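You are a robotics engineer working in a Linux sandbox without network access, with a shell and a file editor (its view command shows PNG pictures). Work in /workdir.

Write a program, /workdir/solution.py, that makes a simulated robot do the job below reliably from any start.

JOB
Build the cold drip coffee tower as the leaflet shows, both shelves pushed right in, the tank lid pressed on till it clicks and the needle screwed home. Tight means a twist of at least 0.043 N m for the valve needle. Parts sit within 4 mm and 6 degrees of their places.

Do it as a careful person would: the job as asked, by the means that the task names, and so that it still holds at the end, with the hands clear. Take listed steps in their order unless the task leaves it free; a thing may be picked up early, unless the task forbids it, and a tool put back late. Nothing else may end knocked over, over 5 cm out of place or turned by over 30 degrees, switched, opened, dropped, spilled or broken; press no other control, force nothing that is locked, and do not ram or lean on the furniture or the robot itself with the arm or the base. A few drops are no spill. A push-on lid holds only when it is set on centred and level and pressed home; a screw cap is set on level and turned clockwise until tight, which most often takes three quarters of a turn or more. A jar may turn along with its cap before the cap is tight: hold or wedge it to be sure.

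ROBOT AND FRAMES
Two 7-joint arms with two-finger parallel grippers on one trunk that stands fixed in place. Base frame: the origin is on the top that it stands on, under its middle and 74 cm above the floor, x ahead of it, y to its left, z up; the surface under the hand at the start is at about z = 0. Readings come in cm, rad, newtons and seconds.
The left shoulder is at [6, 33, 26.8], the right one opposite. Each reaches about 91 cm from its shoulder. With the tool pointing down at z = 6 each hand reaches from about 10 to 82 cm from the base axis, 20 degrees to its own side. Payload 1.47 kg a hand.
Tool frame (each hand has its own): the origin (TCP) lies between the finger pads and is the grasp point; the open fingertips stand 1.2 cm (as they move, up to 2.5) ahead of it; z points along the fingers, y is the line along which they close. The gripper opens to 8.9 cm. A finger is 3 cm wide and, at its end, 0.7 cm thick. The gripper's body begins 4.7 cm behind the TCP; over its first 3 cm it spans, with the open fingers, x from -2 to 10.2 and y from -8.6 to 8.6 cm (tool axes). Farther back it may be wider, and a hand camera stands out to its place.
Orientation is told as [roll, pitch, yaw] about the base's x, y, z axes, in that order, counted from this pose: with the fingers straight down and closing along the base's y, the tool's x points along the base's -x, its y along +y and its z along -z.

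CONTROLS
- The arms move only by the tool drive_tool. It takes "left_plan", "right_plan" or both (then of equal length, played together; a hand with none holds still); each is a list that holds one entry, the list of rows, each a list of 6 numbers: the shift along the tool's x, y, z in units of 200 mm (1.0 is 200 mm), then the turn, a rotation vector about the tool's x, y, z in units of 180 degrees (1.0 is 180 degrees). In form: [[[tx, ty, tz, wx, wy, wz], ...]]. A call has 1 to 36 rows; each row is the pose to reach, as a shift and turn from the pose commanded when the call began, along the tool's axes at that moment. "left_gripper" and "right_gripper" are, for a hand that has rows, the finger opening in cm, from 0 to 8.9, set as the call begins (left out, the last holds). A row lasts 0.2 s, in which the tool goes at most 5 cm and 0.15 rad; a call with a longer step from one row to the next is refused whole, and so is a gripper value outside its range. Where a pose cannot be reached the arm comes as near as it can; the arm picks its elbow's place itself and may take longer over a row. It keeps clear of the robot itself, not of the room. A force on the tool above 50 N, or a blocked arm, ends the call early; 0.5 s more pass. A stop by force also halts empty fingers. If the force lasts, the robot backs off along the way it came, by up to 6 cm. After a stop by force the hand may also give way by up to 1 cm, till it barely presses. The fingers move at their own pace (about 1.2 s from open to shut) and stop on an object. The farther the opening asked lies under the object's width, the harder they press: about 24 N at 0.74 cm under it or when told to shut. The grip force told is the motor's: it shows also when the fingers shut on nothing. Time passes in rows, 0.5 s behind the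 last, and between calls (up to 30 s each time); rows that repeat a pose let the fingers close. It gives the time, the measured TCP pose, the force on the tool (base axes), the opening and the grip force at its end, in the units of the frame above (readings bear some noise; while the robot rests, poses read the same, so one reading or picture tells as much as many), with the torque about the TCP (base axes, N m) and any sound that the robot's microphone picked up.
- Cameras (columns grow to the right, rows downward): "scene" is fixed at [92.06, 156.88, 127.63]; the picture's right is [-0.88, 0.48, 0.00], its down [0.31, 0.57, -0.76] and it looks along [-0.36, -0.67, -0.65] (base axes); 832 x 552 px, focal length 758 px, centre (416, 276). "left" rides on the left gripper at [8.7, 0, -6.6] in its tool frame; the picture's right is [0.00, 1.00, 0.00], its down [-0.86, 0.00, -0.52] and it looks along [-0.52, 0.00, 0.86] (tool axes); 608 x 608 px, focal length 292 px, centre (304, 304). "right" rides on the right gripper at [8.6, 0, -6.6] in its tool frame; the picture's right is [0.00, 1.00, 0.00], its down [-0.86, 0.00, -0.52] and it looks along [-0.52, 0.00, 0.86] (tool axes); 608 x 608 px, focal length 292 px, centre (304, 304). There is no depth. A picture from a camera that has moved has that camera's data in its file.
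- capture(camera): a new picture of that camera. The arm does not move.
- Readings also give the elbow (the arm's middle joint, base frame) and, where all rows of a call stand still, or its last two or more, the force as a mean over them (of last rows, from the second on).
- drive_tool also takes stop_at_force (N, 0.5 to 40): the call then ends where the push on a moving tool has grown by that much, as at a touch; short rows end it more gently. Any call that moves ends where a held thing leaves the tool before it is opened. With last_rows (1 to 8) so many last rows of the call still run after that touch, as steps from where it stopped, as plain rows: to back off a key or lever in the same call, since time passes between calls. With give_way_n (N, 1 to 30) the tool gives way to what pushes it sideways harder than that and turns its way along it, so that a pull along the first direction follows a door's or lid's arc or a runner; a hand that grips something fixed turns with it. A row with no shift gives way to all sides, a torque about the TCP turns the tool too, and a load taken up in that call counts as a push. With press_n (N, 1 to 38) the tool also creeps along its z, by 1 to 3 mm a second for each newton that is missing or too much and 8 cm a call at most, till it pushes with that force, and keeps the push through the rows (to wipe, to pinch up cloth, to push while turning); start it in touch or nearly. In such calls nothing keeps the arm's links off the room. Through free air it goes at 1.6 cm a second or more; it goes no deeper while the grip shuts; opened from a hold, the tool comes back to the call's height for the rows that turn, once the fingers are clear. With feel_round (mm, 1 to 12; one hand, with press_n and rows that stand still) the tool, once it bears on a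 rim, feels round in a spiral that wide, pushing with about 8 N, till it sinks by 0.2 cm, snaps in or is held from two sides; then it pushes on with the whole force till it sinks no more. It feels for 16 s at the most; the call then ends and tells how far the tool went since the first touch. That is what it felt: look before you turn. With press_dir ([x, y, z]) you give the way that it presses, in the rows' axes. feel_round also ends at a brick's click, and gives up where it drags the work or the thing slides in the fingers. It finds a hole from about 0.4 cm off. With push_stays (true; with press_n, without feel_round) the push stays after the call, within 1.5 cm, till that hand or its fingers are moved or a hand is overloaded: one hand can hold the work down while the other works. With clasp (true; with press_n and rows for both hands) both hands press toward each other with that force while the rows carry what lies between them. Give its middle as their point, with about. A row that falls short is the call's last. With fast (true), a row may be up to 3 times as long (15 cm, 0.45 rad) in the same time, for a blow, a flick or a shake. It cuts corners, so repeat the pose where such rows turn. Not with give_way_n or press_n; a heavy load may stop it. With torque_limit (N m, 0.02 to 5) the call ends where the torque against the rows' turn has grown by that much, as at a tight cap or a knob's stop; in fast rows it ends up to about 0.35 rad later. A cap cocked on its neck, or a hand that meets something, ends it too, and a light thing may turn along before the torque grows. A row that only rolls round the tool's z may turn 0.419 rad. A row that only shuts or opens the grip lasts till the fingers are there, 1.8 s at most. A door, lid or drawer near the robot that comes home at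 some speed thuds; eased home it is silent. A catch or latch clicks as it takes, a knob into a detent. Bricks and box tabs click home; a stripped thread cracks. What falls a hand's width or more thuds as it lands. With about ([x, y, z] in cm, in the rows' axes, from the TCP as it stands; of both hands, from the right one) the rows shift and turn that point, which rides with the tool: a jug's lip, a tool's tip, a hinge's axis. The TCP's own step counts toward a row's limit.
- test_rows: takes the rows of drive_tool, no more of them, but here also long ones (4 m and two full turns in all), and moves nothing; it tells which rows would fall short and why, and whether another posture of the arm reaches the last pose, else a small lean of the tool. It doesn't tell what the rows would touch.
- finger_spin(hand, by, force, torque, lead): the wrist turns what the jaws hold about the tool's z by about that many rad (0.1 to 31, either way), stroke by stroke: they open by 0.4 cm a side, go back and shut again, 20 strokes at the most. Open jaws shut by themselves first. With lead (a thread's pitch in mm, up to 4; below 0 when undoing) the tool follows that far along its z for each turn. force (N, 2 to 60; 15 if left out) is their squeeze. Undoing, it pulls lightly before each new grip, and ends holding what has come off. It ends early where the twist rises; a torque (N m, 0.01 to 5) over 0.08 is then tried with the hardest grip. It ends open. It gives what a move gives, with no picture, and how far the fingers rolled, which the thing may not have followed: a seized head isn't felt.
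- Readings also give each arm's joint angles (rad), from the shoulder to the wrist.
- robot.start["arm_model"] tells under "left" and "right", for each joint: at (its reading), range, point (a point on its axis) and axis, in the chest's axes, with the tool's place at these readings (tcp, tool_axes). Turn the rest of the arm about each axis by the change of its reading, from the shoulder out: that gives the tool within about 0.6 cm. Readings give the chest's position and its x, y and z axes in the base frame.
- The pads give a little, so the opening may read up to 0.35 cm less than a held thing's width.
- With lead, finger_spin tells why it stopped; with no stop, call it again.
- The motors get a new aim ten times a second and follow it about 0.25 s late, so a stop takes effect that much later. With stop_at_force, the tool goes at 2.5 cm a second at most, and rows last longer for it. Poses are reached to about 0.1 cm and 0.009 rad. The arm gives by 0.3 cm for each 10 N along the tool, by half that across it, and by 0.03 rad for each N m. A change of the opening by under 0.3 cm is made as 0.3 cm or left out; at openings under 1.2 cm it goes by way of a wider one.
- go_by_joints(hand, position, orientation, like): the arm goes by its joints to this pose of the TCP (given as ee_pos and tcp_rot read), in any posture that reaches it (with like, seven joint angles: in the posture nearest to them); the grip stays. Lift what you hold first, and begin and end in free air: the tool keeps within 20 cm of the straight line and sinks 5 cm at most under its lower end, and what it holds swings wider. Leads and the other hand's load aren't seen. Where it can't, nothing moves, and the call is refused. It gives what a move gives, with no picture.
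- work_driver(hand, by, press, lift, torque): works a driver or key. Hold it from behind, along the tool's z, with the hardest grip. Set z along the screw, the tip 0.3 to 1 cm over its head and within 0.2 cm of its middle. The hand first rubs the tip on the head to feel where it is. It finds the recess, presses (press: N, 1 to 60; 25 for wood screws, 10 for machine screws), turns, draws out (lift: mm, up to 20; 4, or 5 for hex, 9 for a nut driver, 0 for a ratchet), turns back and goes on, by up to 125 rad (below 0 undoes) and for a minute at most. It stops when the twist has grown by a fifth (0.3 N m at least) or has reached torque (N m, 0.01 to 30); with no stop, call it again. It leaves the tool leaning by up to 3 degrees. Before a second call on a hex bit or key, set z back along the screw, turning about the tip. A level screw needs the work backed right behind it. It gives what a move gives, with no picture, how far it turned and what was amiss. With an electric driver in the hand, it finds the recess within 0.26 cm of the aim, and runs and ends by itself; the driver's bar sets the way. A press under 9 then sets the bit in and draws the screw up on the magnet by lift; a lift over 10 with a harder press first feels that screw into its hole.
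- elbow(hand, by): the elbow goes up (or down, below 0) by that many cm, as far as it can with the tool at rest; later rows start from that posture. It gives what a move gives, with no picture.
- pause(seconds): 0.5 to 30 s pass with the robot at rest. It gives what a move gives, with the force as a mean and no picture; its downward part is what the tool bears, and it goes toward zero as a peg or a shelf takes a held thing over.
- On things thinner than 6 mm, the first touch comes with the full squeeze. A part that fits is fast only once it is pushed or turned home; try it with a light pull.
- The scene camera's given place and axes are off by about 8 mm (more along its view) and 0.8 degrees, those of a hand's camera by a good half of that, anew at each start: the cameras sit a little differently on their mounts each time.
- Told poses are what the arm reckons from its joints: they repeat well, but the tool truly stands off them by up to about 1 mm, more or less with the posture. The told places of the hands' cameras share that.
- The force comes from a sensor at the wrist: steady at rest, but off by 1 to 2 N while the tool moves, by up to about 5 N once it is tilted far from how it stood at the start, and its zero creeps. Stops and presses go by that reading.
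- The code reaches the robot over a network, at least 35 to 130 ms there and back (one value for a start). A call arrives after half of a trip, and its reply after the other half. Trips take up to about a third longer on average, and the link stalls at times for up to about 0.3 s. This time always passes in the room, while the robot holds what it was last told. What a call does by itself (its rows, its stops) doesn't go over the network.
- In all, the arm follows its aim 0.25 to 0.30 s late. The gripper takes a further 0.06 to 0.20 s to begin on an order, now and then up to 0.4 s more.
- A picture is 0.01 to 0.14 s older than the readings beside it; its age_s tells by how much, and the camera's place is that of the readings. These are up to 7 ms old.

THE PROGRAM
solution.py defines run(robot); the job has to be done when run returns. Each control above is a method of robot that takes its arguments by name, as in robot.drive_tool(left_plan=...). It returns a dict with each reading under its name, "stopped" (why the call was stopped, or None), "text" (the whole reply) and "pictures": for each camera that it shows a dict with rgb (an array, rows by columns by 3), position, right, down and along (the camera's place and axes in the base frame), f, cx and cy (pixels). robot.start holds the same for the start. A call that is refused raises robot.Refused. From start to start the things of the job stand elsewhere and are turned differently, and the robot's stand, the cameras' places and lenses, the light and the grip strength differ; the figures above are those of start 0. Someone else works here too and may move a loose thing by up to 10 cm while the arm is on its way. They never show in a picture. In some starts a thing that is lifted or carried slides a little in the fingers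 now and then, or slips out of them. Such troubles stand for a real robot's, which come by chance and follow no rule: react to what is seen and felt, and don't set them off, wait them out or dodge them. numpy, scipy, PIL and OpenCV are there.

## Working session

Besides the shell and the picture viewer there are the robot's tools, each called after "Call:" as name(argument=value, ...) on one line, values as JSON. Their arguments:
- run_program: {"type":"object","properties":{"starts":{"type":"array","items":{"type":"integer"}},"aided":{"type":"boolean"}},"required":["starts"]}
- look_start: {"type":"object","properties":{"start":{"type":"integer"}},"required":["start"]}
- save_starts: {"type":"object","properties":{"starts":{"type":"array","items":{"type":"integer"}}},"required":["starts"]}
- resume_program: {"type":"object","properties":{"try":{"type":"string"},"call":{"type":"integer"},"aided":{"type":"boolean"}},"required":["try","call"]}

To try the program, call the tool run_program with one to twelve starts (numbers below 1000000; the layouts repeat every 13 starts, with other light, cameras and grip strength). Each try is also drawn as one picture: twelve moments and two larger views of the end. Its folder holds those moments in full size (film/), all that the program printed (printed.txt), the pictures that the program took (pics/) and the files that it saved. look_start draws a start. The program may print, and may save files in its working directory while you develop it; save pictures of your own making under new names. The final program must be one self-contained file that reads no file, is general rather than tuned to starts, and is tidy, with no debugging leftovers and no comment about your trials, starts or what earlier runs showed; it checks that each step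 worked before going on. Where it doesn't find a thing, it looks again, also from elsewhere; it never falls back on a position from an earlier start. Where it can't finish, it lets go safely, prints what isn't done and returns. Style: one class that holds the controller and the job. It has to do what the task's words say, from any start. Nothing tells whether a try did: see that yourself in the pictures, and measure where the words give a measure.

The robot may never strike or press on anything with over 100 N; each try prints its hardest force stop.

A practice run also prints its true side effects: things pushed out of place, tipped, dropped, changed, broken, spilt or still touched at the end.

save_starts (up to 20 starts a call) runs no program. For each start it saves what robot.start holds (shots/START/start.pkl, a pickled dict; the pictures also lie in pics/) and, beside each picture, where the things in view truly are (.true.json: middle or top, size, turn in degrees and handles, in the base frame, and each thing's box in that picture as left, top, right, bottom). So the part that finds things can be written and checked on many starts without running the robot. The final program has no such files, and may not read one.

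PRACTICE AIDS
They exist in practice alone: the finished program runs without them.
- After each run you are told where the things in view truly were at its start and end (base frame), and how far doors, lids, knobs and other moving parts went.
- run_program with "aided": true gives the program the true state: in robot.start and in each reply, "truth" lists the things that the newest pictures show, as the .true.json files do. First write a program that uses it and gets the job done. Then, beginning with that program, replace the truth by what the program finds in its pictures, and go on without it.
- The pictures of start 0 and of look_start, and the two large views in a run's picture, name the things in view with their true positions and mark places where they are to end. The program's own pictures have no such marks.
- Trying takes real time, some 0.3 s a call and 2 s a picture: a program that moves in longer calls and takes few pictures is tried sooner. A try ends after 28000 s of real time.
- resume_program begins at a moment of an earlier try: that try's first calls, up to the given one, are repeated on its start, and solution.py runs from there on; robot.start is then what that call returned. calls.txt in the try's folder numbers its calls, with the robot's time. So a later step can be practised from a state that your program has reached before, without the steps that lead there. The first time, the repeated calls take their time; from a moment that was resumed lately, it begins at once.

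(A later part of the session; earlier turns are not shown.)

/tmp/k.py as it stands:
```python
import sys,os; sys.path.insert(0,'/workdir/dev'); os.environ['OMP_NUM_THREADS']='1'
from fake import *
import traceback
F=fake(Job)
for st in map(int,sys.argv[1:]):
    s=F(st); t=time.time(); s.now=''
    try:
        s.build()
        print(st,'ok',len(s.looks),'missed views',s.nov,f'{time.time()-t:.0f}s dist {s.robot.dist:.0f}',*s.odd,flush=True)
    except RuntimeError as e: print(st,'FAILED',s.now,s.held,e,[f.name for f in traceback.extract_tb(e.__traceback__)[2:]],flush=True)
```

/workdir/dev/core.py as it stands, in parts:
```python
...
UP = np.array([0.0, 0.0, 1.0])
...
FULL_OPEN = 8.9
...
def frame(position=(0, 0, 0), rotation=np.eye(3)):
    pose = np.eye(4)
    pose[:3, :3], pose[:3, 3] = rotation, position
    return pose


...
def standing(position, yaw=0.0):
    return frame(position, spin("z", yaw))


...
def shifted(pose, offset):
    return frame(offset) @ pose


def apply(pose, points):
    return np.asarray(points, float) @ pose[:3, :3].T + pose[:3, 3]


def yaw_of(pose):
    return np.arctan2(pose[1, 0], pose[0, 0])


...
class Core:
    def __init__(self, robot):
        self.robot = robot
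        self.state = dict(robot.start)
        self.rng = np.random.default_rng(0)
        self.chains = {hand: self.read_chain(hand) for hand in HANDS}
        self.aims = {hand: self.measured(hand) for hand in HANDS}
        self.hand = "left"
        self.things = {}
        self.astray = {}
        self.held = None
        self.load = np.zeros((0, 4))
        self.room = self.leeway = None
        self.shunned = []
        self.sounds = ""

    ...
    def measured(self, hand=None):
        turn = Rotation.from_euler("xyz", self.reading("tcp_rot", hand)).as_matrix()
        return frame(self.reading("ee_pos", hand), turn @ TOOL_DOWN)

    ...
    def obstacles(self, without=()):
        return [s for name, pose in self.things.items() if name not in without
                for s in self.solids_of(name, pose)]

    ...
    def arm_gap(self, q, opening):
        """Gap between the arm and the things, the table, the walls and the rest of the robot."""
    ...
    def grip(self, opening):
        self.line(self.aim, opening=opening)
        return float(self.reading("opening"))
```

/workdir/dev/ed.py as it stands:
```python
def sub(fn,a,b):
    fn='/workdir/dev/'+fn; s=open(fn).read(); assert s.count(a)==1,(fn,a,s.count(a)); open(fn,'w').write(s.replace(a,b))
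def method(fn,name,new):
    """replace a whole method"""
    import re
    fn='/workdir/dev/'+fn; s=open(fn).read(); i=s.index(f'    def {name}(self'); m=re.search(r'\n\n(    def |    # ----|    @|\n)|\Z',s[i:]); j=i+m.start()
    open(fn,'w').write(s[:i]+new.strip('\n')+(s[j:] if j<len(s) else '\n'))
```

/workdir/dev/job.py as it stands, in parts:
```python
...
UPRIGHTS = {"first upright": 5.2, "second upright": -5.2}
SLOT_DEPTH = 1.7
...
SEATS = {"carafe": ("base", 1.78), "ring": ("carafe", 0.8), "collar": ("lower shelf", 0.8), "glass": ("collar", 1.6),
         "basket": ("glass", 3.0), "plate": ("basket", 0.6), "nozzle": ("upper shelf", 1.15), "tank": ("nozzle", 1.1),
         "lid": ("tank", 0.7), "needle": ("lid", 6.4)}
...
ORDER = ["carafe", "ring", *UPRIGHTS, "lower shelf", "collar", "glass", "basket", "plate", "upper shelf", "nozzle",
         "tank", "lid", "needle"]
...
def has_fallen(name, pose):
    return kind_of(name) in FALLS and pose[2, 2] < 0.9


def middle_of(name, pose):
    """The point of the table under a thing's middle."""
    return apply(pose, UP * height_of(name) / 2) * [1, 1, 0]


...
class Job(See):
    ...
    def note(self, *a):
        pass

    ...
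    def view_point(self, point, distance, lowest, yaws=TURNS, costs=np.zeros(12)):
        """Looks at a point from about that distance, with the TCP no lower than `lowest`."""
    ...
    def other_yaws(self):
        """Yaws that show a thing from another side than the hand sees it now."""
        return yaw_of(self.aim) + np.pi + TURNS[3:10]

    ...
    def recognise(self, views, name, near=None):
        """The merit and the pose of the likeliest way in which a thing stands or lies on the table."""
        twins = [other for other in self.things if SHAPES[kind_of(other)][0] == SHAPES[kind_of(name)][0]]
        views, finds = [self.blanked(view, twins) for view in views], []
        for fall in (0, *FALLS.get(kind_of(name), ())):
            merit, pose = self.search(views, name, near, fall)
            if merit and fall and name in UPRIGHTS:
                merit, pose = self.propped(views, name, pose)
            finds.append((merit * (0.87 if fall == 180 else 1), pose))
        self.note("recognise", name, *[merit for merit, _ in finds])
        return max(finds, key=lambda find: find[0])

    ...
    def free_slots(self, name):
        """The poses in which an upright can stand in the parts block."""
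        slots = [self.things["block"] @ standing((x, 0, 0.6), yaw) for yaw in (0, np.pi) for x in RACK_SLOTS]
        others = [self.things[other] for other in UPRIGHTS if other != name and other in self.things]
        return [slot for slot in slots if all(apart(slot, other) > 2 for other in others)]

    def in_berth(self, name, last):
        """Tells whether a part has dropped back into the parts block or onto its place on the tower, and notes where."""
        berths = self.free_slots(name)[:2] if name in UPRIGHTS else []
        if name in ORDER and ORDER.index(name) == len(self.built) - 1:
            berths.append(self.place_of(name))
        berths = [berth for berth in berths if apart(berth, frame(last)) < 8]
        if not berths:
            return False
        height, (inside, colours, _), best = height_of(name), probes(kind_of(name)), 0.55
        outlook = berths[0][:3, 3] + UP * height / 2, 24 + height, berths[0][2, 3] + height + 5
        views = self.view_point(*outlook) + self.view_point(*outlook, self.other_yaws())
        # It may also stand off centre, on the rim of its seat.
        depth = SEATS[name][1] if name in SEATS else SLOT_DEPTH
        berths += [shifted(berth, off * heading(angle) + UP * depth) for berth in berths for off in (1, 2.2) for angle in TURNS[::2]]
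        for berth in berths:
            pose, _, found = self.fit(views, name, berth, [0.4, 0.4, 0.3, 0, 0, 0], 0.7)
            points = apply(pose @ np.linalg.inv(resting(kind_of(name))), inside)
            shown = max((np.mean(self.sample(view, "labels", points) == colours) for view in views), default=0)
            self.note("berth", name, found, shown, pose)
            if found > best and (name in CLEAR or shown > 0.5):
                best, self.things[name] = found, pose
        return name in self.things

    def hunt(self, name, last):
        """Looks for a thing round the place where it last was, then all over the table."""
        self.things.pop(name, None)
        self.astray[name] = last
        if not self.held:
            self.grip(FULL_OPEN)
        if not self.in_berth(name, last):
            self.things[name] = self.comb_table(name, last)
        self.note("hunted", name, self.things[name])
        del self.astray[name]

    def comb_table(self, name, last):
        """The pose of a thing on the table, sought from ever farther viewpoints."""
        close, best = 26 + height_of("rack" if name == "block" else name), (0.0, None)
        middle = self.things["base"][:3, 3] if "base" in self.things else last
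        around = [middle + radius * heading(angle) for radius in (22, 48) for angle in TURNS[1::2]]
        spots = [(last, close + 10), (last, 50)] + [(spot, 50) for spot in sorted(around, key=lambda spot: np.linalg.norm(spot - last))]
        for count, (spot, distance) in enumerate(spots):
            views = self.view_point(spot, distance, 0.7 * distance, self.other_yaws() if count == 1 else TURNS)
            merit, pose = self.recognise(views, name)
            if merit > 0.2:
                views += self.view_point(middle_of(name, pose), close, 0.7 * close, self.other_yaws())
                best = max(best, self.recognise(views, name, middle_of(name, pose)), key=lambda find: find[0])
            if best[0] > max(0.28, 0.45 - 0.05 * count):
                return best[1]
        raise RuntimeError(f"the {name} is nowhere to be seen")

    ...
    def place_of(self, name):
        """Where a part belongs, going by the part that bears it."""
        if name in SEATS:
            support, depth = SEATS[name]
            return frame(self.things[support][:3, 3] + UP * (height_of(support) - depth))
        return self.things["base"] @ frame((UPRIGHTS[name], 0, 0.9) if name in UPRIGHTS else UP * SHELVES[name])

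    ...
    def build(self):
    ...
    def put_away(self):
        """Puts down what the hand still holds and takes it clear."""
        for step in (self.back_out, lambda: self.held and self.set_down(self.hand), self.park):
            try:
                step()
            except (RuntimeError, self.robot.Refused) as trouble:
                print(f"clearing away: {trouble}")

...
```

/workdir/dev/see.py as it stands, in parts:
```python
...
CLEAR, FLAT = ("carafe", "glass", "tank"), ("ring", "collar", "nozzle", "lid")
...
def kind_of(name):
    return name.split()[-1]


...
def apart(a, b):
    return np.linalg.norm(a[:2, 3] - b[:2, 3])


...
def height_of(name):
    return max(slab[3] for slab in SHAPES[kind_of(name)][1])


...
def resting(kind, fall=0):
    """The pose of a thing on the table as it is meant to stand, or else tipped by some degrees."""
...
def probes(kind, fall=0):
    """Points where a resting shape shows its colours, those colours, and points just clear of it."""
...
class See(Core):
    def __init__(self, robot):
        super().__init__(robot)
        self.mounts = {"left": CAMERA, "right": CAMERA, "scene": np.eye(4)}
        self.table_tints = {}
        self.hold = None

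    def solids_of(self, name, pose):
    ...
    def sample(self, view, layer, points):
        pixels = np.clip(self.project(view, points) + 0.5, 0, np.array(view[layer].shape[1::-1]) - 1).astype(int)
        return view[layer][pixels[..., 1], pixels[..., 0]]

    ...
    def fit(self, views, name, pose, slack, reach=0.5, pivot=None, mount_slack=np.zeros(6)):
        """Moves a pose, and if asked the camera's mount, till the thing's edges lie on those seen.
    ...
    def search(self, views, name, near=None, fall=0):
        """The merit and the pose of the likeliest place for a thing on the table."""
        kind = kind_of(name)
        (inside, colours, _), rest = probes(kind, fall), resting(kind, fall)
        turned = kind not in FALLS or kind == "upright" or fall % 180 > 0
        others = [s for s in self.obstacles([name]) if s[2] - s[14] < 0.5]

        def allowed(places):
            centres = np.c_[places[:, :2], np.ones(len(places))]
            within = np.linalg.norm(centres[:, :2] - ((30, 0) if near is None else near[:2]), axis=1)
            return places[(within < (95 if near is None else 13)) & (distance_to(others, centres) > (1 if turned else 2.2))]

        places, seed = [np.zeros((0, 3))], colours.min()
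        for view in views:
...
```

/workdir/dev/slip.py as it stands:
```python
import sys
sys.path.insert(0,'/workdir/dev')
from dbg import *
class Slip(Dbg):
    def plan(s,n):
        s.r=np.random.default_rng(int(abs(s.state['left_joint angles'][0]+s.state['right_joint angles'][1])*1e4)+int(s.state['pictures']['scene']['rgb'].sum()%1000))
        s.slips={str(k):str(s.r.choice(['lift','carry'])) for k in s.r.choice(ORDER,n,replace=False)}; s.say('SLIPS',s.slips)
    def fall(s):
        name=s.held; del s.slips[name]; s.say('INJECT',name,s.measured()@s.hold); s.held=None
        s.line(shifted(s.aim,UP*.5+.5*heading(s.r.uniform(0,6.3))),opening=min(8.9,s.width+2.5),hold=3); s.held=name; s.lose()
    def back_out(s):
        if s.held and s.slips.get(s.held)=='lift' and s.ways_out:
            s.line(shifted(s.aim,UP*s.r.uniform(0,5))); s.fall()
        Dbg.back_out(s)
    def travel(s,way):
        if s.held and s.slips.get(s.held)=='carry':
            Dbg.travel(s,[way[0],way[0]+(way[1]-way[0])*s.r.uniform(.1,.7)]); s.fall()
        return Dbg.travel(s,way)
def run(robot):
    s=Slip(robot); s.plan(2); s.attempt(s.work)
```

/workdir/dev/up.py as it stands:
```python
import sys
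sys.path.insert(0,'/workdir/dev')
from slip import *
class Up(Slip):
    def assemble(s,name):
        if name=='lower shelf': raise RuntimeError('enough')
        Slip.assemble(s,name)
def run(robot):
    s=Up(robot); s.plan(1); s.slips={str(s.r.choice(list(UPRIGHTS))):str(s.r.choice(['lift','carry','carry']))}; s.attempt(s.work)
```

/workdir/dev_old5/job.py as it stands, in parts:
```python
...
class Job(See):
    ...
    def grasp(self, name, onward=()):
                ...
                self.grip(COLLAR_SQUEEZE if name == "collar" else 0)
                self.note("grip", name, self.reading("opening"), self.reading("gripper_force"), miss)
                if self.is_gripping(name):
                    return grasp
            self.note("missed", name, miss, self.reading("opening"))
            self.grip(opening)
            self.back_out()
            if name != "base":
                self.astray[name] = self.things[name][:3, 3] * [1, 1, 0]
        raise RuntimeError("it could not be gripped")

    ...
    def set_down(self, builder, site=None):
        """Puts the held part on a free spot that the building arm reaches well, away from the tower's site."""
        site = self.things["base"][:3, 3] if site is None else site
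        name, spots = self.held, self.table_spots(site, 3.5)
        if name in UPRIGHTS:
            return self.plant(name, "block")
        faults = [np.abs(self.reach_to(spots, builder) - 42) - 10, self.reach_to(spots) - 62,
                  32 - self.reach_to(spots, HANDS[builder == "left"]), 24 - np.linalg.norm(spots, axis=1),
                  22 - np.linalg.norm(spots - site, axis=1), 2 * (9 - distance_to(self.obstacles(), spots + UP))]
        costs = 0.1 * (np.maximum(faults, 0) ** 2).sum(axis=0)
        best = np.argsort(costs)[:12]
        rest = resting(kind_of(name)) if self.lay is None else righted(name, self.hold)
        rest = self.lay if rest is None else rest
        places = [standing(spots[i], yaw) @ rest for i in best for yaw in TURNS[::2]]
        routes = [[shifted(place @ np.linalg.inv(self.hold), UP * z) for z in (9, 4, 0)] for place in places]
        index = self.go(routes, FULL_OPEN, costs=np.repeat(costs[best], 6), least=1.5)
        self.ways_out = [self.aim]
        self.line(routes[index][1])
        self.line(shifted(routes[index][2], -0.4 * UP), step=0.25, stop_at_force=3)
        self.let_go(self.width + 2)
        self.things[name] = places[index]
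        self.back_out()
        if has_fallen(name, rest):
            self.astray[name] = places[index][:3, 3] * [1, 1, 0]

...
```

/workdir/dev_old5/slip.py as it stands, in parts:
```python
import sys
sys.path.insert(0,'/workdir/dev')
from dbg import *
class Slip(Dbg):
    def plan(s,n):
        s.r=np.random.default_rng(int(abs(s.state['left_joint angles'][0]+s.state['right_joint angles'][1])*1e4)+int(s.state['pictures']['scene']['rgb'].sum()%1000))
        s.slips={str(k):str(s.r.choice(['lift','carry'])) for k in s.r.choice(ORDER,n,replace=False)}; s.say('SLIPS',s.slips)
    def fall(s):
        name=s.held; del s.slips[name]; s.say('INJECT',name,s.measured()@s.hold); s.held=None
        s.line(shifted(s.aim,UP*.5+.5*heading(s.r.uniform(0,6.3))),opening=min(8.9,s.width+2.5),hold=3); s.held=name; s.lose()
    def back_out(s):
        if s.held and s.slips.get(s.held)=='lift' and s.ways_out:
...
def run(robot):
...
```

Call:
run_program(starts=[89,90,95,96,97,98], aided=true)

```text
start 89: the program ran to its end; ended at 3733 s after 1510 calls; force stops 0; side effects: none; picture: runs/056_start89/film.png
truly, at the start (base frame, cm): slate base middle [42.8, 25.9, 1.3], turned 28.0 degrees; slotted upright middle [21.1, 6.5, 12.8], turned 53.0 degrees; slotted shelf middle [46.0, 5.6, 0.5], turned 55.0 degrees; slotted upright middle [24.5, 10.9, 12.8], turned 53.0 degrees; slotted shelf middle [32.1, -6.4, 0.5], turned -58.0 degrees; coffee carafe middle [43.5, 54.7, 3.6], turned -103.0 degrees; funnel ring middle [55.9, 17.2, 0.9], turned 85.0 degrees; rubber collar middle [64.1, 29.1, 0.9], turned -46.0 degrees; brew glass middle [34.0, 40.6, 3.1], turned -137.0 degrees; coffee basket middle [47.4, 45.0, 2.0], turned 146.0 degrees; shower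 plate middle [55.4, 36.5, 1.2], turned 31.0 degrees; drip nozzle middle [58.5, 47.4, 1.2], turned -81.0 degrees; water tank middle [69.7, 57.6, 3.6], turned -50.0 degrees; tank lid middle [75.6, 52.5, 0.8], turned 133.0 degrees; valve needle middle [28.0, 35.4, 0.8], turned 77.0 degrees; leaflet middle [24.4, 65.1, 13.3], turned 55.0 degrees
truly, at the end (base frame, cm): slate base middle [42.8, 25.9, 1.3], turned 28.0 degrees; slotted upright middle [38.2, 23.4, 13.2], turned 29.0 degrees; slotted shelf middle [46.0, 5.6, 0.5], turned 55.0 degrees; slotted upright middle [47.3, 28.4, 13.2], turned 28.0 degrees; slotted shelf middle [32.1, -6.4, 0.5], turned -58.0 degrees; coffee carafe middle [42.8, 25.9, 4.4], turned -135.0 degrees; funnel ring middle [42.8, 25.9, 8.2], turned 83.0 degrees; rubber collar middle [64.1, 29.1, 0.9], turned -46.0 degrees; brew glass middle [34.0, 40.6, 3.1], turned -137.0 degrees; coffee basket middle [47.4, 45.0, 2.0], turned 146.0 degrees; shower plate middle [55.4, 36.5, 1.2], turned 31.0 degrees; drip nozzle middle [58.5, 47.4, 1.2], turned -81.0 degrees; water tank middle [69.7, 57.6, 3.6], turned -50.0 degrees; tank lid middle [75.6, 52.5, 0.8], turned 133.0 degrees; valve needle middle [28.0, 35.4, 0.8], turned 77.0 degrees; leaflet middle [24.4, 65.1, 13.3], turned 55.0 degrees
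#0 SLIPS {'glass': 'lift'}
#134 INJECT second upright [21.46 6.75 6.87 y52.7 t0.1]
#135 LOST second upright [21.83 6.58 7.35 y52.7 t0.1]
#135 second upright: it slipped out of the fingers
#490 second upright: it could not be gripped
#796 second upright: it could not be gripped
#973 second upright: the second upright is nowhere to be seen
#1293 second upright: it could not be gripped
#1505 Not finished: enough. Parts not in place: lower shelf, collar, glass, basket, plate, upper shelf, nozzle, tank, lid, needle.
#1510 DONE cpu 1678 MB 349

start 90: the program ran to its end; ended at 893 s after 376 calls; force stops 0; side effects: none; picture: runs/056_start90/film.png
truly, at the start (base frame, cm): slate base middle [38.3, 18.9, 1.3], turned -142.0 degrees; slotted upright middle [8.8, 9.6, 12.8], turned 13.0 degrees; slotted shelf middle [38.5, -4.4, 0.5], turned -40.0 degrees; slotted upright middle [14.1, 10.8, 12.8], turned 13.0 degrees; slotted shelf middle [18.7, -11.0, 0.5], turned 44.0 degrees; coffee carafe middle [52.2, 14.4, 3.6], turned 121.0 degrees; funnel ring middle [50.2, 3.4, 0.9], turned 147.0 degrees; rubber collar middle [66.3, 11.2, 0.9], turned -42.0 degrees; brew glass middle [51.0, 30.7, 3.1], turned 149.0 degrees; coffee basket middle [61.6, 20.8, 2.0], turned 138.0 degrees; shower plate middle [54.7, 43.7, 1.2], turned 173.0 degrees; drip nozzle middle [78.9, 34.0, 1.2], turned 44.0 degrees; water tank middle [62.4, 47.8, 3.6], turned 39.0 degrees; tank lid middle [71.6, 42.0, 0.8], turned -139.0 degrees; valve needle middle [25.0, 2.1, 0.8], turned -66.0 degrees; leaflet middle [29.4, 56.6, 13.3], turned 58.0 degrees
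truly, at the end (base frame, cm): slate base middle [38.3, 18.9, 1.3], turned -142.0 degrees; slotted upright middle [34.2, 15.6, 13.2], turned 38.0 degrees; slotted shelf middle [38.5, -4.4, 0.5], turned -40.0 degrees; slotted upright middle [42.4, 22.1, 13.2], turned -142.0 degrees; slotted shelf middle [18.7, -11.0, 0.5], turned 44.0 degrees; coffee carafe middle [38.4, 18.9, 4.4], turned 99.0 degrees; funnel ring middle [38.4, 18.8, 8.2], turned 155.0 degrees; rubber collar middle [66.3, 11.2, 0.9], turned -42.0 degrees; brew glass middle [51.0, 30.7, 3.1], turned 149.0 degrees; coffee basket middle [61.6, 20.8, 2.0], turned 138.0 degrees; shower plate middle [54.7, 43.7, 1.2], turned 173.0 degrees; drip nozzle middle [78.9, 34.0, 1.2], turned 44.0 degrees; water tank middle [62.4, 47.8, 3.6], turned 39.0 degrees; tank lid middle [71.6, 42.0, 0.8], turned -139.0 degrees; valve needle middle [25.0, 2.1, 0.8], turned -66.0 degrees; leaflet middle [29.4, 56.6, 13.3], turned 58.0 degrees
#0 SLIPS {'tank': 'carry'}
#112 INJECT first upright [16.89 9.25 7.89 y15.8 t0.5]
#113 LOST first upright [17.12 9.73 8.33 y15.8 t0.5]
#113 first upright: it slipped out of the fingers
#200 first upright: the first upright is nowhere to be seen
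#289 first upright: it does not sit in the fingers as it should
#292 first upright: it does not sit in the fingers as it should
#374 Not finished: enough. Parts not in place: lower shelf, collar, glass, basket, plate, upper shelf, nozzle, tank, lid, needle.
#376 DONE cpu 406 MB 347

start 95: the program ran to its end; ended at 1912 s after 730 calls; force stops 0; side effects: none; picture: runs/056_start95/film.png
truly, at the start (base frame, cm): slate base middle [36.2, 22.2, 1.3], turned -105.0 degrees; slotted upright middle [20.9, -0.3, 12.8], turned 29.0 degrees; slotted shelf middle [46.8, -0.9, 0.5], turned 128.0 degrees; slotted upright middle [25.7, 2.4, 12.8], turned 29.0 degrees; coffee carafe middle [65.1, 24.2, 3.6], turned 122.0 degrees; funnel ring middle [60.5, 30.9, 0.9], turned 132.0 degrees; rubber collar middle [60.0, 16.5, 0.9], turned 101.0 degrees; brew glass middle [48.7, 37.0, 3.1], turned -32.0 degrees; coffee basket middle [51.5, 28.0, 2.0], turned 41.0 degrees; shower plate middle [55.1, 6.1, 1.2], turned -46.0 degrees; drip nozzle middle [72.7, 40.1, 1.2], turned -119.0 degrees; water tank middle [57.4, 42.7, 3.6], turned 177.0 degrees; tank lid middle [75.8, 29.8, 0.8], turned 19.0 degrees; valve needle middle [32.8, -11.1, 0.8], turned -137.0 degrees; leaflet middle [38.9, 64.6, 13.3], turned 34.0 degrees; parts block middle [25.7, 2.4, 2.3], turned 29.0 degrees
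truly, at the end (base frame, cm): slate base middle [36.2, 22.2, 1.3], turned -105.0 degrees; slotted upright middle [27.6, -5.1, 3.0], turned 105.0 degrees; slotted shelf middle [46.8, -0.9, 0.5], turned 128.0 degrees; slotted upright middle [37.6, 27.2, 13.2], turned 75.0 degrees; slotted shelf middle [11.7, -18.4, 0.5], turned -84.0 degrees; coffee carafe middle [36.2, 22.3, 4.4], turned 108.0 degrees; funnel ring middle [36.2, 22.2, 8.2], turned 87.0 degrees; rubber collar middle [60.0, 16.5, 0.9], turned 101.0 degrees; brew glass middle [48.7, 37.0, 3.1], turned -32.0 degrees; coffee basket middle [51.5, 28.0, 2.0], turned 41.0 degrees; shower plate middle [55.1, 6.1, 1.2], turned -46.0 degrees; drip nozzle middle [72.7, 40.1, 1.2], turned -119.0 degrees; water tank middle [57.4, 42.7, 3.6], turned 177.0 degrees; tank lid middle [75.8, 29.8, 0.8], turned 19.0 degrees; valve needle middle [32.8, -11.1, 0.8], turned -137.0 degrees; leaflet middle [38.9, 64.6, 13.3], turned 34.0 degrees
#0 SLIPS {'plate': 'carry'}
#132 INJECT second upright [20.85 -0.20 8.07 y29.6 t0.0]
#133 LOST second upright [20.61 -0.69 8.55 y29.6 t0.0]
#133 second upright: it slipped out of the fingers
#253 second upright: the second upright is nowhere to be seen
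#312 second upright: the second upright is nowhere to be seen
#379 second upright: the second upright is nowhere to be seen
#445 second upright: the second upright is nowhere to be seen
#544 second upright: the second upright is nowhere to be seen
#609 second upright: the second upright is nowhere to be seen
#669 second upright: the second upright is nowhere to be seen
#729 second upright: the second upright is nowhere to be seen
#729 Not finished: the second upright is not in its place. Parts not in place: second upright, lower shelf, collar, glass, basket, plate, upper shelf, nozzle, tank, lid, 
#730 DONE cpu 1003 MB 367

start 96: the program crashed; ended at 576 s after 265 calls; force stops 0; side effects: tower upright0 is still touched; picture: runs/056_start96/film.png
truly, at the start (base frame, cm): slate base middle [37.0, 19.4, 1.3], turned 48.0 degrees; slotted upright middle [8.2, 7.1, 12.8], turned 15.0 degrees; slotted shelf middle [42.5, 0.4, 0.5], turned 120.0 degrees; slotted upright middle [13.5, 8.5, 12.8], turned 15.0 degrees; slotted shelf middle [25.7, -11.2, 0.5], turned -133.0 degrees; coffee carafe middle [51.1, 35.5, 3.6], turned 137.0 degrees; funnel ring middle [48.4, 12.4, 0.9], turned -51.0 degrees; rubber collar middle [22.4, 27.2, 0.9], turned 14.0 degrees; brew glass middle [60.2, 14.7, 3.1], turned 30.0 degrees; coffee basket middle [61.1, 27.8, 2.0], turned -34.0 degrees; shower plate middle [71.8, 24.5, 1.2], turned -67.0 degrees; drip nozzle middle [52.2, 24.6, 1.2], turned -46.0 degrees; water tank middle [55.7, 49.6, 3.6], turned -139.0 degrees; tank lid middle [73.6, 36.5, 0.8], turned 77.0 degrees; valve needle middle [16.6, -5.2, 0.8], turned 116.0 degrees; leaflet middle [43.2, 63.6, 13.3], turned 43.0 degrees
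truly, at the end (base frame, cm): slate base middle [37.0, 19.4, 1.3], turned 48.0 degrees; slotted upright middle [11.3, 19.9, 24.2], turned 159.0 degrees; slotted shelf middle [42.5, 0.4, 0.5], turned 120.0 degrees; slotted upright middle [40.4, 23.3, 13.2], turned 48.0 degrees; slotted shelf middle [26.5, -13.3, 0.5], turned -121.0 degrees; coffee carafe middle [36.9, 19.5, 4.4], turned 95.0 degrees; funnel ring middle [36.9, 19.4, 8.2], turned -36.0 degrees; rubber collar middle [22.4, 27.2, 0.9], turned 14.0 degrees; brew glass middle [60.2, 14.7, 3.1], turned 30.0 degrees; coffee basket middle [61.1, 27.8, 2.0], turned -34.0 degrees; shower plate middle [71.8, 24.5, 1.2], turned -67.0 degrees; drip nozzle middle [52.2, 24.6, 1.2], turned -46.0 degrees; water tank middle [55.7, 49.6, 3.6], turned -139.0 degrees; tank lid middle [73.6, 36.5, 0.8], turned 77.0 degrees; valve needle middle [16.8, -5.5, 0.8], turned 108.0 degrees; parts block middle [13.5, 8.5, 2.3], turned 15.0 degrees
                                                             ~~~~~~~~~^^^^^^^^
  File "/workdir/dev/dbg.py", line 72, in attempt
    try: f(*a); s.say('DONE',f'cpu {time.process_time()-t:.0f} MB {resource.getrusage(0).ru_maxrss/1024:.0f}')
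         ~^^^^
  File "/workdir/dev/job.py", line 882, in work
    self.build()
    ~~~~~~~~~~^^
  File "/workdir/dev/job.py", line 866, in build
    self.assemble(name)
    ~~~~~~~~~~~~~^^^^^^
  File "solution.py", line 7, in assemble
    Slip.assemble(s,name)
    ~~~~~~~~~~~~~^^^^^^^^
  File "/workdir/dev/dbg.py", line 61, in assemble
    def assemble(s,name): s.save(name); Job.assemble(s,name)
                                        ~~~~~~~~~~~~^^^^^^^^
  File "/workdir/dev/job.py", line 836, in assemble
    self.set_down(self.hand)
    ~~~~~~~~~~~~~^^^^^^^^^^^
  File "/workdir/dev/job.py", line 494, in set_down
    self.plant(name, "block")
    ~~~~~~~~~~^^^^^^^^^^^^^^^
  File "/workdir/dev/job.py", line 674, in plant
    place, view = self.line_up(places, SLOT_DEPTH, height_of(support), 0, [support])
                  ~~~~~~~~~~~~^^^^^^^^^^^^^^^^^^^^^^^^^^^^^^^^^^^^^^^^^^^^^^^^^^^^^^
  File "/workdir/dev/job.py", line 605, in line_up
    place = places[self.go(routes, float(self.reading("opening")), near, least=-0.5)]
                   ~~~~~~~^^^^^^^^^^^^^^^^^^^^^^^^^^^^^^^^^^^^^^^^^^^^^^^^^^^^^^^^^^
  File "/workdir/dev/core.py", line 397, in go
    way = self.find_way(now, posture, 1.9 if now[5] * posture[5] < 0 else sway + 0.6 * (not self.held))
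  File "/workdir/dev/core.py", line 350, in find_way
    for attempt, target in enumerate(q for q in targets[good] if self.arm_gap(q, FULL_OPEN)[0] > 1.5):
                           ~~~~~~~~~^^^^^^^^^^^^^^^^^^^^^^^^^^^^^^^^^^^^^^^^^^^^^^^^^^^^^^^^^^^^^^^^^
  File "/workdir/dev/core.py", line 350, in <genexpr>
    for attempt, target in enumerate(q for q in targets[good] if self.arm_gap(q, FULL_OPEN)[0] > 1.5):
                                                                 ~~~~~~~~~~~~^^^^^^^^^^^^^^
  File "/workdir/dev/core.py", line 237, in arm_gap
    gaps += [20 * np.abs(q - posture).max(axis=1) - 3 for posture in self.shunned]
                  ~~~~~~~~~~~~~~~~~~~~~~~^^^^^^^^
    return umr_maximum(a, axis, None, out, keepdims, initial, where)
numpy.exceptions.AxisError: axis 1 is out of bounds for array of dimension 1

start 97: the program ran to its end; ended at 534 s after 300 calls; force stops 0; side effects: none; picture: runs/056_start97/film.png
truly, at the start (base frame, cm): slate base middle [22.2, -23.7, 1.3], turned -84.0 degrees; slotted upright middle [28.3, 10.7, 12.8], turned -61.0 degrees; slotted shelf middle [4.4, -18.2, 0.5], turned -86.0 degrees; slotted upright middle [31.0, 5.9, 12.8], turned -61.0 degrees; slotted shelf middle [11.3, 19.2, 0.5], turned -149.0 degrees; coffee carafe middle [4.1, -58.2, 3.6], turned 19.0 degrees; funnel ring middle [38.8, -24.6, 0.9], turned 72.0 degrees; rubber collar middle [18.8, -39.2, 0.9], turned 96.0 degrees; brew glass middle [33.8, -58.9, 3.1], turned 10.0 degrees; coffee basket middle [37.0, -44.0, 2.0], turned 46.0 degrees; shower plate middle [0.0, -46.4, 1.2], turned -73.0 degrees; drip nozzle middle [16.5, -48.1, 1.2], turned 74.0 degrees; water tank middle [21.5, -63.1, 3.6], turned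 31.0 degrees; tank lid middle [18.7, -73.5, 0.8], turned 151.0 degrees; valve needle middle [16.1, 4.0, 0.8], turned -83.0 degrees; parts block middle [31.0, 5.9, 2.3], turned -61.0 degrees
truly, at the end (base frame, cm): slate base middle [28.4, -14.6, 1.3], turned -84.0 degrees; slotted upright middle [28.9, -19.8, 13.2], turned 96.0 degrees; slotted shelf middle [4.1, -19.2, 0.5], turned -84.0 degrees; slotted upright middle [27.8, -9.4, 13.2], turned 95.0 degrees; slotted shelf middle [11.3, 19.2, 0.5], turned -149.0 degrees; funnel ring middle [28.5, -14.5, 8.2], turned 107.0 degrees; rubber collar middle [18.8, -39.2, 0.9], turned 96.0 degrees; brew glass middle [33.8, -58.9, 3.1], turned 10.0 degrees; coffee basket middle [37.0, -44.0, 2.0], turned 46.0 degrees; shower plate middle [0.0, -46.4, 1.2], turned -73.0 degrees; drip nozzle middle [16.5, -48.1, 1.2], turned 74.0 degrees; water tank middle [21.5, -63.1, 3.6], turned 31.0 degrees; tank lid middle [18.7, -73.5, 0.8], turned 151.0 degrees; valve needle middle [16.1, 4.0, 0.8], turned -83.0 degrees; leaflet middle [56.4, -40.7, 13.3], turned -95.0 degrees
#0 SLIPS {'ring': 'lift'}
#135 INJECT first upright [28.21 3.58 7.95 y-72.8 t0.8]
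#136 LOST first upright [27.70 3.64 8.46 y-72.8 t0.9]
#136 first upright: it slipped out of the fingers
#202 first upright: it does not go in
#282 second upright: something is in its way
#296 Not finished: enough. Parts not in place: lower shelf, collar, glass, basket, plate, upper shelf, nozzle, tank, lid, needle.
#300 DONE cpu 115 MB 316

start 98: the program ran to its end; ended at 327 s after 187 calls; force stops 0; side effects: none; picture: runs/056_start98/film.png
truly, at the start (base frame, cm): slate base middle [40.4, 22.4, 1.3], turned 47.0 degrees; slotted upright middle [7.8, 8.4, 12.8], turned 48.0 degrees; slotted shelf middle [43.2, 1.7, 0.5], turned -44.0 degrees; slotted upright middle [11.5, 12.5, 12.8], turned 48.0 degrees; slotted shelf middle [20.4, -10.5, 0.5], turned 111.0 degrees; coffee carafe middle [41.6, 40.8, 3.6], turned 85.0 degrees; funnel ring middle [55.9, 4.9, 0.9], turned -69.0 degrees; rubber collar middle [54.3, 29.7, 0.9], turned 6.0 degrees; brew glass middle [53.9, 15.5, 3.1], turned -81.0 degrees; coffee basket middle [63.1, 12.9, 2.0], turned -34.0 degrees; shower plate middle [64.9, 22.2, 1.2], turned -143.0 degrees; drip nozzle middle [49.3, 52.3, 1.2], turned -149.0 degrees; water tank middle [57.0, 49.2, 3.6], turned 45.0 degrees; tank lid middle [58.1, 39.0, 0.8], turned -38.0 degrees; valve needle middle [30.5, 34.5, 0.8], turned -70.0 degrees; leaflet middle [28.6, 59.7, 13.3], turned 42.0 degrees
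truly, at the end (base frame, cm): slate base middle [40.4, 22.4, 1.3], turned 47.0 degrees; slotted upright middle [31.0, 25.9, 0.6], turned 136.0 degrees; slotted shelf middle [43.2, 1.7, 0.5], turned -44.0 degrees; slotted upright middle [43.9, 26.2, 13.2], turned 47.0 degrees; slotted shelf middle [20.4, -10.5, 0.5], turned 111.0 degrees; coffee carafe middle [40.4, 22.4, 4.4], turned 42.0 degrees; funnel ring middle [40.5, 22.4, 8.2], turned -51.0 degrees; rubber collar middle [54.3, 29.7, 0.9], turned 6.0 degrees; brew glass middle [53.9, 15.5, 3.1], turned -81.0 degrees; coffee basket middle [63.1, 12.9, 2.0], turned -34.0 degrees; shower plate middle [64.9, 22.2, 1.2], turned -143.0 degrees; drip nozzle middle [49.3, 52.3, 1.2], turned -149.0 degrees; water tank middle [57.0, 49.2, 3.6], turned 45.0 degrees; tank lid middle [58.1, 39.0, 0.8], turned -38.0 degrees; valve needle middle [30.4, 34.7, 0.8], turned -77.0 degrees; leaflet middle [28.6, 59.7, 13.3], turned 42.0 degrees
#0 SLIPS {'lid': 'carry'}
#140 INJECT second upright [9.12 6.53 7.62 y47.7 t0.0]
#141 LOST second upright [8.68 6.38 8.02 y47.7 t0.0]
#141 second upright: it slipped out of the fingers
#161 LOST second upright [31.66 10.67 8.80 y47.0 t0.2]
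#162 CALL go_by_joints it slipped out of the fingers
#162 second upright: it slipped out of the fingers
#169 second upright: there is no room for the hand
#170 second upright: there is no room for the hand
#175 second upright: there is no room for the hand
#176 second upright: there is no room for the hand
#177 second upright: there is no room for the hand
#180 second upright: there is no room for the hand
#181 second upright: there is no room for the hand
#182 second upright: there is no room for the hand
#185 second upright: there is no room for the hand
#186 second upright: there is no room for the hand
#186 Not finished: the second upright is not in its place. Parts not in place: second upright, lower shelf, collar, glass, basket, plate, upper shelf, nozzle, tank, lid, 
#187 DONE cpu 82 MB 348
```

```bash
cd /workdir; grep -A400 "INJECT" runs/056_start90/log.txt | grep -v -E "berth|lowered" | sed -n '4,200p' | awk '!/recognise/ || NR<8' | cut -c1-165 | head -44; echo; grep -A400 "INJECT" runs/056_start89/log.txt | grep -v -E "berth" | sed -n '4,30p' | cut -c1-165;  echo; grep -A400 "INJECT" runs/056_start98/log.txt | sed -n '4,50p' | grep -v -E "berth.* 0\.[0-4][0-9] .*\[" | cut -c1-165 | head -16
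```

```text
#121 recognise first upright 0.25 0.05
#126 recognise first upright 0.14 -0.04
#129 recognise first upright 0.19 0.10
#132 recognise first upright 0.21 0.06
#137 recognise first upright 0.16 0.03
#139 recognise first upright 0.40 0.14
#142 recognise first upright 0.14 0.04
#200    TRUE upright [8.8, 9.6] z[0.6, 25.1] y13.0 t0 | upright [16.9, 9.2] z[2.3, 26.8] y16.0 t0
#200 first upright: the first upright is nowhere to be seen
#248 hunted first upright [18.14 6.46 0.00 y68.9 t0.0]
#248    TRUE upright [8.8, 9.6] z[0.6, 25.1] y13.0 t0 | upright [16.9, 9.2] z[2.3, 26.8] y16.0 t0
#252 refit first upright 0.38 [0.02 0.02 0.  ] [18.16 6.48 0.00 y70.8 t0.0]
#270 hunted block [14.03 10.85 0.00 y12.8 t0.0]
#270    TRUE block [14.1, 10.8] z[0.0, 4.5] y13.0 t0
#276 hunted first upright [16.47 11.14 2.38 y12.8 t0.0]
#276    TRUE upright [8.8, 9.6] z[0.6, 25.1] y13.0 t0 | upright [16.9, 9.2] z[2.3, 26.8] y16.0 t0
#279 refit first upright 0.62 [-0.1  -0.05 -0.24] [16.37 11.09 2.13 y15.1 t0.0]
#282 grip first upright 1.2 28.0 [-0.03 -0.    0.03]
#289    TRUE upright [8.8, 9.6] z[0.6, 25.1] y13.0 t0 | upright [43.5, 20.6] z[5.7, 30.3] y38.0 t0
#289 hold first upright 0.29 [ 0.06  0.05 -0.  ] [-0.38  0.74  0.47]
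#289 hold first upright 0.30 [ 0.13  0.06 -0.  ] [-0.36  0.54  0.4 ]
#289 first upright: it does not sit in the fingers as it should
#292    TRUE upright [8.8, 9.6] z[0.6, 25.1] y13.0 t0 | upright [43.6, 20.6] z[5.7, 30.2] y38.0 t0
#292 hold first upright 0.28 [ 0.03  0.05 -0.  ] [-0.28  0.82  0.3 ]
#292 hold first upright 0.28 [0.15 0.06 0.  ] [-0.27  0.47  0.35]
#292 first upright: it does not sit in the fingers as it should
#298    TRUE upright [8.8, 9.6] z[0.6, 25.1] y13.0 t0 | upright [14.5, 9.0] z[7.6, 32.1] y13.0 t0
#298 hold first upright 0.26 [0.06 0.05 0.  ] [-0.24  0.74  0.35]
#298 hold first upright 0.29 [0.28 0.06 0.  ] [-0.21  0.12  0.35]
#309 refit first upright 0.36 [0.24 0.21 0.  ] [42.02 40.08 0.00 y117.1 t0.0]
#318 hunted block [14.10 10.79 0.00 y12.8 t0.0]
#318    TRUE block [14.1, 10.8] z[0.0, 4.5] y13.0 t0
#325 hunted first upright [43.44 40.84 0.00 y-60.2 t0.0]
#325    TRUE upright [8.8, 9.6] z[0.6, 25.1] y13.0 t0 | upright [43.5, 40.9] z[0.0, 24.5] y120.0 t0
#328 refit first upright 0.87 [-0.2  -0.11  0.  ] [43.24 40.73 0.00 y-60.0 t0.0]
#331 grip first upright 1.2 28.6 [0.01 0.03 0.02]
#338    TRUE upright [8.8, 9.6] z[0.6, 25.1] y13.0 t0 | upright [42.2, 22.4] z[5.6, 30.1] y-142.0 t0
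#338 hold first upright 0.92 [ 0.16 -0.   -0.  ] [ 0.03  0.34 -0.01]
#338 hold first upright 0.92 [ 0.16 -0.   -0.  ] [ 0.03  0.33 -0.01]
#338    belief [42.20 22.39 5.64 y38.3 t0.4]
#338 refit base 0.92 [0.01 0.01 0.  ] [38.29 18.88 0.00 y38.3 t0.0]
#348 refit first upright 0.90 [-0.    0.01  0.25] [42.37 22.11 1.15 y38.7 t0.0]
#348    TRUE upright [8.8, 9.6] z[0.6, 25.1] y13.0 t0 | upright [42.4, 22.1] z[0.9, 25.4] y-142.0 t0
#348 SAVED second upright 849.00

#143 recognise second upright 0.35 0.11
#149 recognise second upright 0.35 0.11
#154 recognise second upright 0.26 0.06
#157 recognise second upright 0.20 0.09
#160 recognise second upright 0.28 0.03
#166 recognise second upright 0.28 0.08
#166 hunted second upright [29.81 20.26 0.00 y135.4 t0.0]
#166    TRUE upright [28.8, 16.8] z[2.5, 7.4] y-105.0 t98 | upright [47.3, 28.4] z[0.9, 25.4] y28.0 t0
#171 refit second upright 0.17 [-0.08 -0.32  0.  ] [29.73 19.94 0.00 y136.4 t0.0]
#175 recognise block 0.57
#178 recognise block 0.54
#178 hunted block [24.57 10.92 0.00 y52.2 t0.0]
#178    TRUE block [24.5, 11.0] z[0.0, 4.5] y53.0 t0
#182 recognise second upright 0.34 0.13
#188 recognise second upright 0.24 0.10
#194 recognise second upright 0.30 0.04
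#200 recognise second upright 0.26 0.11
#202 recognise second upright 0.24 0.03
#208 recognise second upright 0.28 0.08
#211 recognise second upright 0.09 0.04
#214 recognise second upright 0.06 0.04
#217 recognise second upright 0.21 0.18
#223 recognise second upright 0.28 0.00
#226 recognise second upright 0.08 0.27
#230 recognise second upright 0.12 0.01
#234 recognise second upright 0.22 0.55
#238 recognise second upright 0.28 0.16

#151 berth second upright 0.65 0.95 [8.55 7.03 2.13 y47.5 t0.0]
#151 berth second upright 0.84 1.00 [9.06 6.53 2.05 y47.5 t0.0]
#151 hunted second upright [9.06 6.53 2.05 y47.5 t0.0]
#151    TRUE upright [9.1, 6.6] z[2.3, 26.8] y48.0 t0 | upright [43.9, 26.2] z[0.9, 25.4] y47.0 t0
#155 refit second upright 0.86 [0.05 0.07 0.51] [9.10 6.60 2.56 y47.0 t0.0]
#158 grip second upright 1.19 27.8 [-0.02 -0.05 -0.  ]
#161 LOST second upright [31.66 10.67 8.80 y47.0 t0.2]
#162 CALL go_by_joints it slipped out of the fingers
#162    from [ 1.16 -0.49 -0.13  2.15 -0.07  1.47  0.31] to [ 0.77 -0.48 -0.04  2.23 -0.03  1.38 -0.01]
#162 second upright: it slipped out of the fingers
#165 recognise second upright 0.22 0.57
#168 recognise second upright 0.22 0.62
#168 hunted second upright [22.56 17.07 -0.13 y37.3 t88.3]
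#168    TRUE upright [31.0, 25.9] z[0.0, 1.2] y136.0 t90 | upright [43.9, 26.2] z[0.9, 25.4] y47.0 t0
#169 second upright: there is no room for the hand
#170 second upright: there is no room for the hand
```

```bash
cd /workdir/dev; grep -h -B2 "hunted .* upright.* t0.0" ../runs/05[056]*/log.txt | grep -v berth | cut -c1-100 | tail -22; grep -n "astray\|self.hunt(" core.py job.py dbg.py slip.py | cut -c1-150
```

```text
#248 recognise first upright 0.34 -0.03
#248 hunted first upright [18.14 6.46 0.00 y68.9 t0.0]
--
#276 hunted first upright [16.47 11.14 2.38 y12.8 t0.0]
--
#322 recognise first upright 0.57 0.06
#325 recognise first upright 0.59 -0.02
#325 hunted first upright [43.44 40.84 0.00 y-60.2 t0.0]
--
#177 recognise second upright 0.11 0.37
#181 recognise second upright 0.50 0.07
#181 hunted second upright [28.05 -5.10 0.00 y104.6 t0.0]
--
#466 recognise second upright 0.34 -0.02
#468 recognise second upright 0.07 0.14
#468 hunted second upright [27.52 -5.21 0.00 y104.3 t0.0]
--
#176 recognise second upright 0.35 0.24
#178 recognise second upright 0.16 0.05
#178 hunted second upright [26.81 -20.17 0.00 y-117.0 t0.0]
--
#151 hunted second upright [9.06 6.53 2.05 y47.5 t0.0]
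core.py:111:        self.astray = {}
core.py:132:        self.astray[self.held] = self.measured()[:3, 3] * [1, 1, 0]
job.py:157:            self.astray.pop(name, None)
job.py:213:        self.astray[name] = last
job.py:219:        del self.astray[name]
job.py:270:            self.hunt("base", np.array([40.0, 0, 0]))
job.py:285:            self.hunt(name, base)
job.py:303:            self.hunt("base", self.things["base"][:3, 3])
job.py:353:            self.hunt(name, middle_of(name, pose))
job.py:360:            self.hunt("block", before[:3, 3])
job.py:377:            if name in self.astray:
job.py:378:                self.hunt(name, self.astray[name])
job.py:412:                self.astray[name] = middle_of(name, self.things[name])
job.py:515:            self.astray[name] = middle_of(name, places[index])
job.py:666:            self.astray[name] = self.things.pop(name)[:3, 3] * [1, 1, 0]
job.py:818:                if name in self.astray:
job.py:819:                    self.hunt(name, self.astray[name])
job.py:847:                for name, last in list(self.astray.items()):
job.py:848:                    self.hunt(name, last)
```

```bash
cd /workdir/dev; cat > /tmp/e4.py <<'EOF'
import sys; sys.path.insert(0,'/workdir/dev')
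from ed import *
sub('core.py','self.arm_gap(q, FULL_OPEN)[0] > 1.5','self.arm_gap(q[None], FULL_OPEN)[0] > 1.5')
sub('core.py','self.astray[self.held] = self.measured()[:3, 3] * [1, 1, 0]','self.astray[self.held] = self.measured() @ self.hold')
sub('core.py','        self.held = None\n        self.load','        self.held = self.hold = None\n        self.load')
sub('see.py','        self.hold = None\n','')
sub('see.py','others = [s for s in self.obstacles([name]) if s[2] - s[14] < 0.5]','others = [s for s in self.obstacles([name]) if s[2] - s[14] < 0.5 and not (fall and kind == "upright")]')
sub('job.py','self.hunt("base", np.array([40.0, 0, 0]))','self.hunt("base", frame((40, 0, 0)))')
sub('job.py','self.hunt(name, base)','self.hunt(name, self.things["base"] @ standing((0, 12, 0)))' if 0 else 'self.hunt(name, frame(base))')
sub('job.py','self.hunt("base", self.things["base"][:3, 3])','self.hunt("base", self.things["base"])')
sub('job.py','self.hunt(name, middle_of(name, pose))','self.hunt(name, pose)')
sub('job.py','self.hunt("block", before[:3, 3])','self.hunt("block", before)')
sub('job.py','self.astray[name] = middle_of(name, self.things[name])','self.astray[name] = self.things[name]')
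sub('job.py','self.astray[name] = middle_of(name, places[index])','self.astray[name] = places[index]')
sub('job.py','self.things.pop(name)[:3, 3] * [1, 1, 0]','self.things.pop(name)')
sub('job.py','''            finds.append((merit * (0.87 if fall == 180 else 1), pose))''','''            finds.append((merit * (0.87 if fall == 180 else 0.75 if name in UPRIGHTS and not fall else 1), pose))''')
method('job.py','in_berth','''
    def find_aloft(self, name, last):
        """The pose of a part that has dropped onto the parts block or onto its place on the tower, if it has."""
        seats = self.free_slots(name) if name in UPRIGHTS else []
        if self.table is not None and name in ORDER and ORDER.index(name) == len(self.built) - 1:
            seats.append(self.place_of(name))
        seats = sorted([seat for seat in seats if apart(seat, last) < 10], key=lambda seat: apart(seat, last))
        if not seats:
            return None
        height, (inside, colours, _), best = height_of(name), probes(kind_of(name)), (0.55, None)
        outlook = seats[0][:3, 3] + UP * height / 2, 24 + height, seats[0][2, 3] + height + 5
        views = self.view_point(*outlook) + self.view_point(*outlook, self.other_yaws())
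        # It may also stand beside its seat, on the rim.
        rim = seats[0][2, 3] + (SEATS[name][1] if name in SEATS else SLOT_DEPTH)
        perch = standing((*(seats[0] if name in SEATS else last)[:2, 3], rim), yaw_of(last))
        for start in seats + [shifted(perch, (1.3 * i, 1.3 * j, 0)) for i, j in product(range(-2, 3), repeat=2)]:
            pose, _, found = self.fit(views, name, start, [0.5, 0.5, 0.3, 0, 0, 0.1 * (name not in SEATS)], 0.8)
            points = apply(pose @ np.linalg.inv(resting(kind_of(name))), inside)
            shown = max((np.mean(self.sample(view, "labels", points) == colours) for view in views), default=0)
            if found > best[0] and (name in CLEAR or shown > 0.5):
                best = found, pose
        self.note("aloft", name, *best)
        return best[1]
''')
method('job.py','hunt','''
    def hunt(self, name, last):
        """Finds a thing that is no longer in its last known pose."""
        self.things.pop(name, None)
        self.astray[name] = last
        if not self.held:
            self.grip(FULL_OPEN)
        pose = self.find_aloft(name, last)
        pose = self.comb_table(name, middle_of(name, last)) if pose is None else pose
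        # From above an upright looks the same both ways round; one that still stands faces as it did.
        if name in UPRIGHTS and not has_fallen(name, pose) and pose[:3, 1] @ last[:3, 1] < 0:
            pose = pose @ standing((0, 0, 0), np.pi)
        self.note("hunted", name, pose)
        self.things[name] = pose
        del self.astray[name]
''')
sub('job.py','''        """The pose of a thing on the table, sought from ever farther viewpoints."""''','''        """The pose of a thing on the table, sought round the spot where it last was and then all over."""''')
sub('job.py','''        except (RuntimeError, self.robot.Refused) as trouble:
            missing''','''        except Exception as trouble:
            missing''')
sub('dbg.py',"    def assemble(s,name):","    def build(s):\n        try: Job.build(s)\n        except (RuntimeError,s.robot.Refused): raise\n        except Exception: s.note(traceback.format_exc()); print('BUG'); raise\n    def assemble(s,name):")
sub('job.py','''        if self.table is not None and name in ORDER''','''        if self.table is not None and name in ORDER''')
EOF
python3 /tmp/e4.py; sed -i 's/s.plan(1); s.slips=/s.plan(0); s.slips=/' up.py; cp up.py ../solution.py; cd /workdir; timeout 400 python3 dev/k.py 0 2>&1 | tail -5
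```

```text
   set down carafe left
   drag [20.  25.8] [35.  27.3] 30.0
   grasp base [0.72 4.3  3.89] -0.3
0 ok 81 missed views 0 32s dist 84 lowersh- collar+
```

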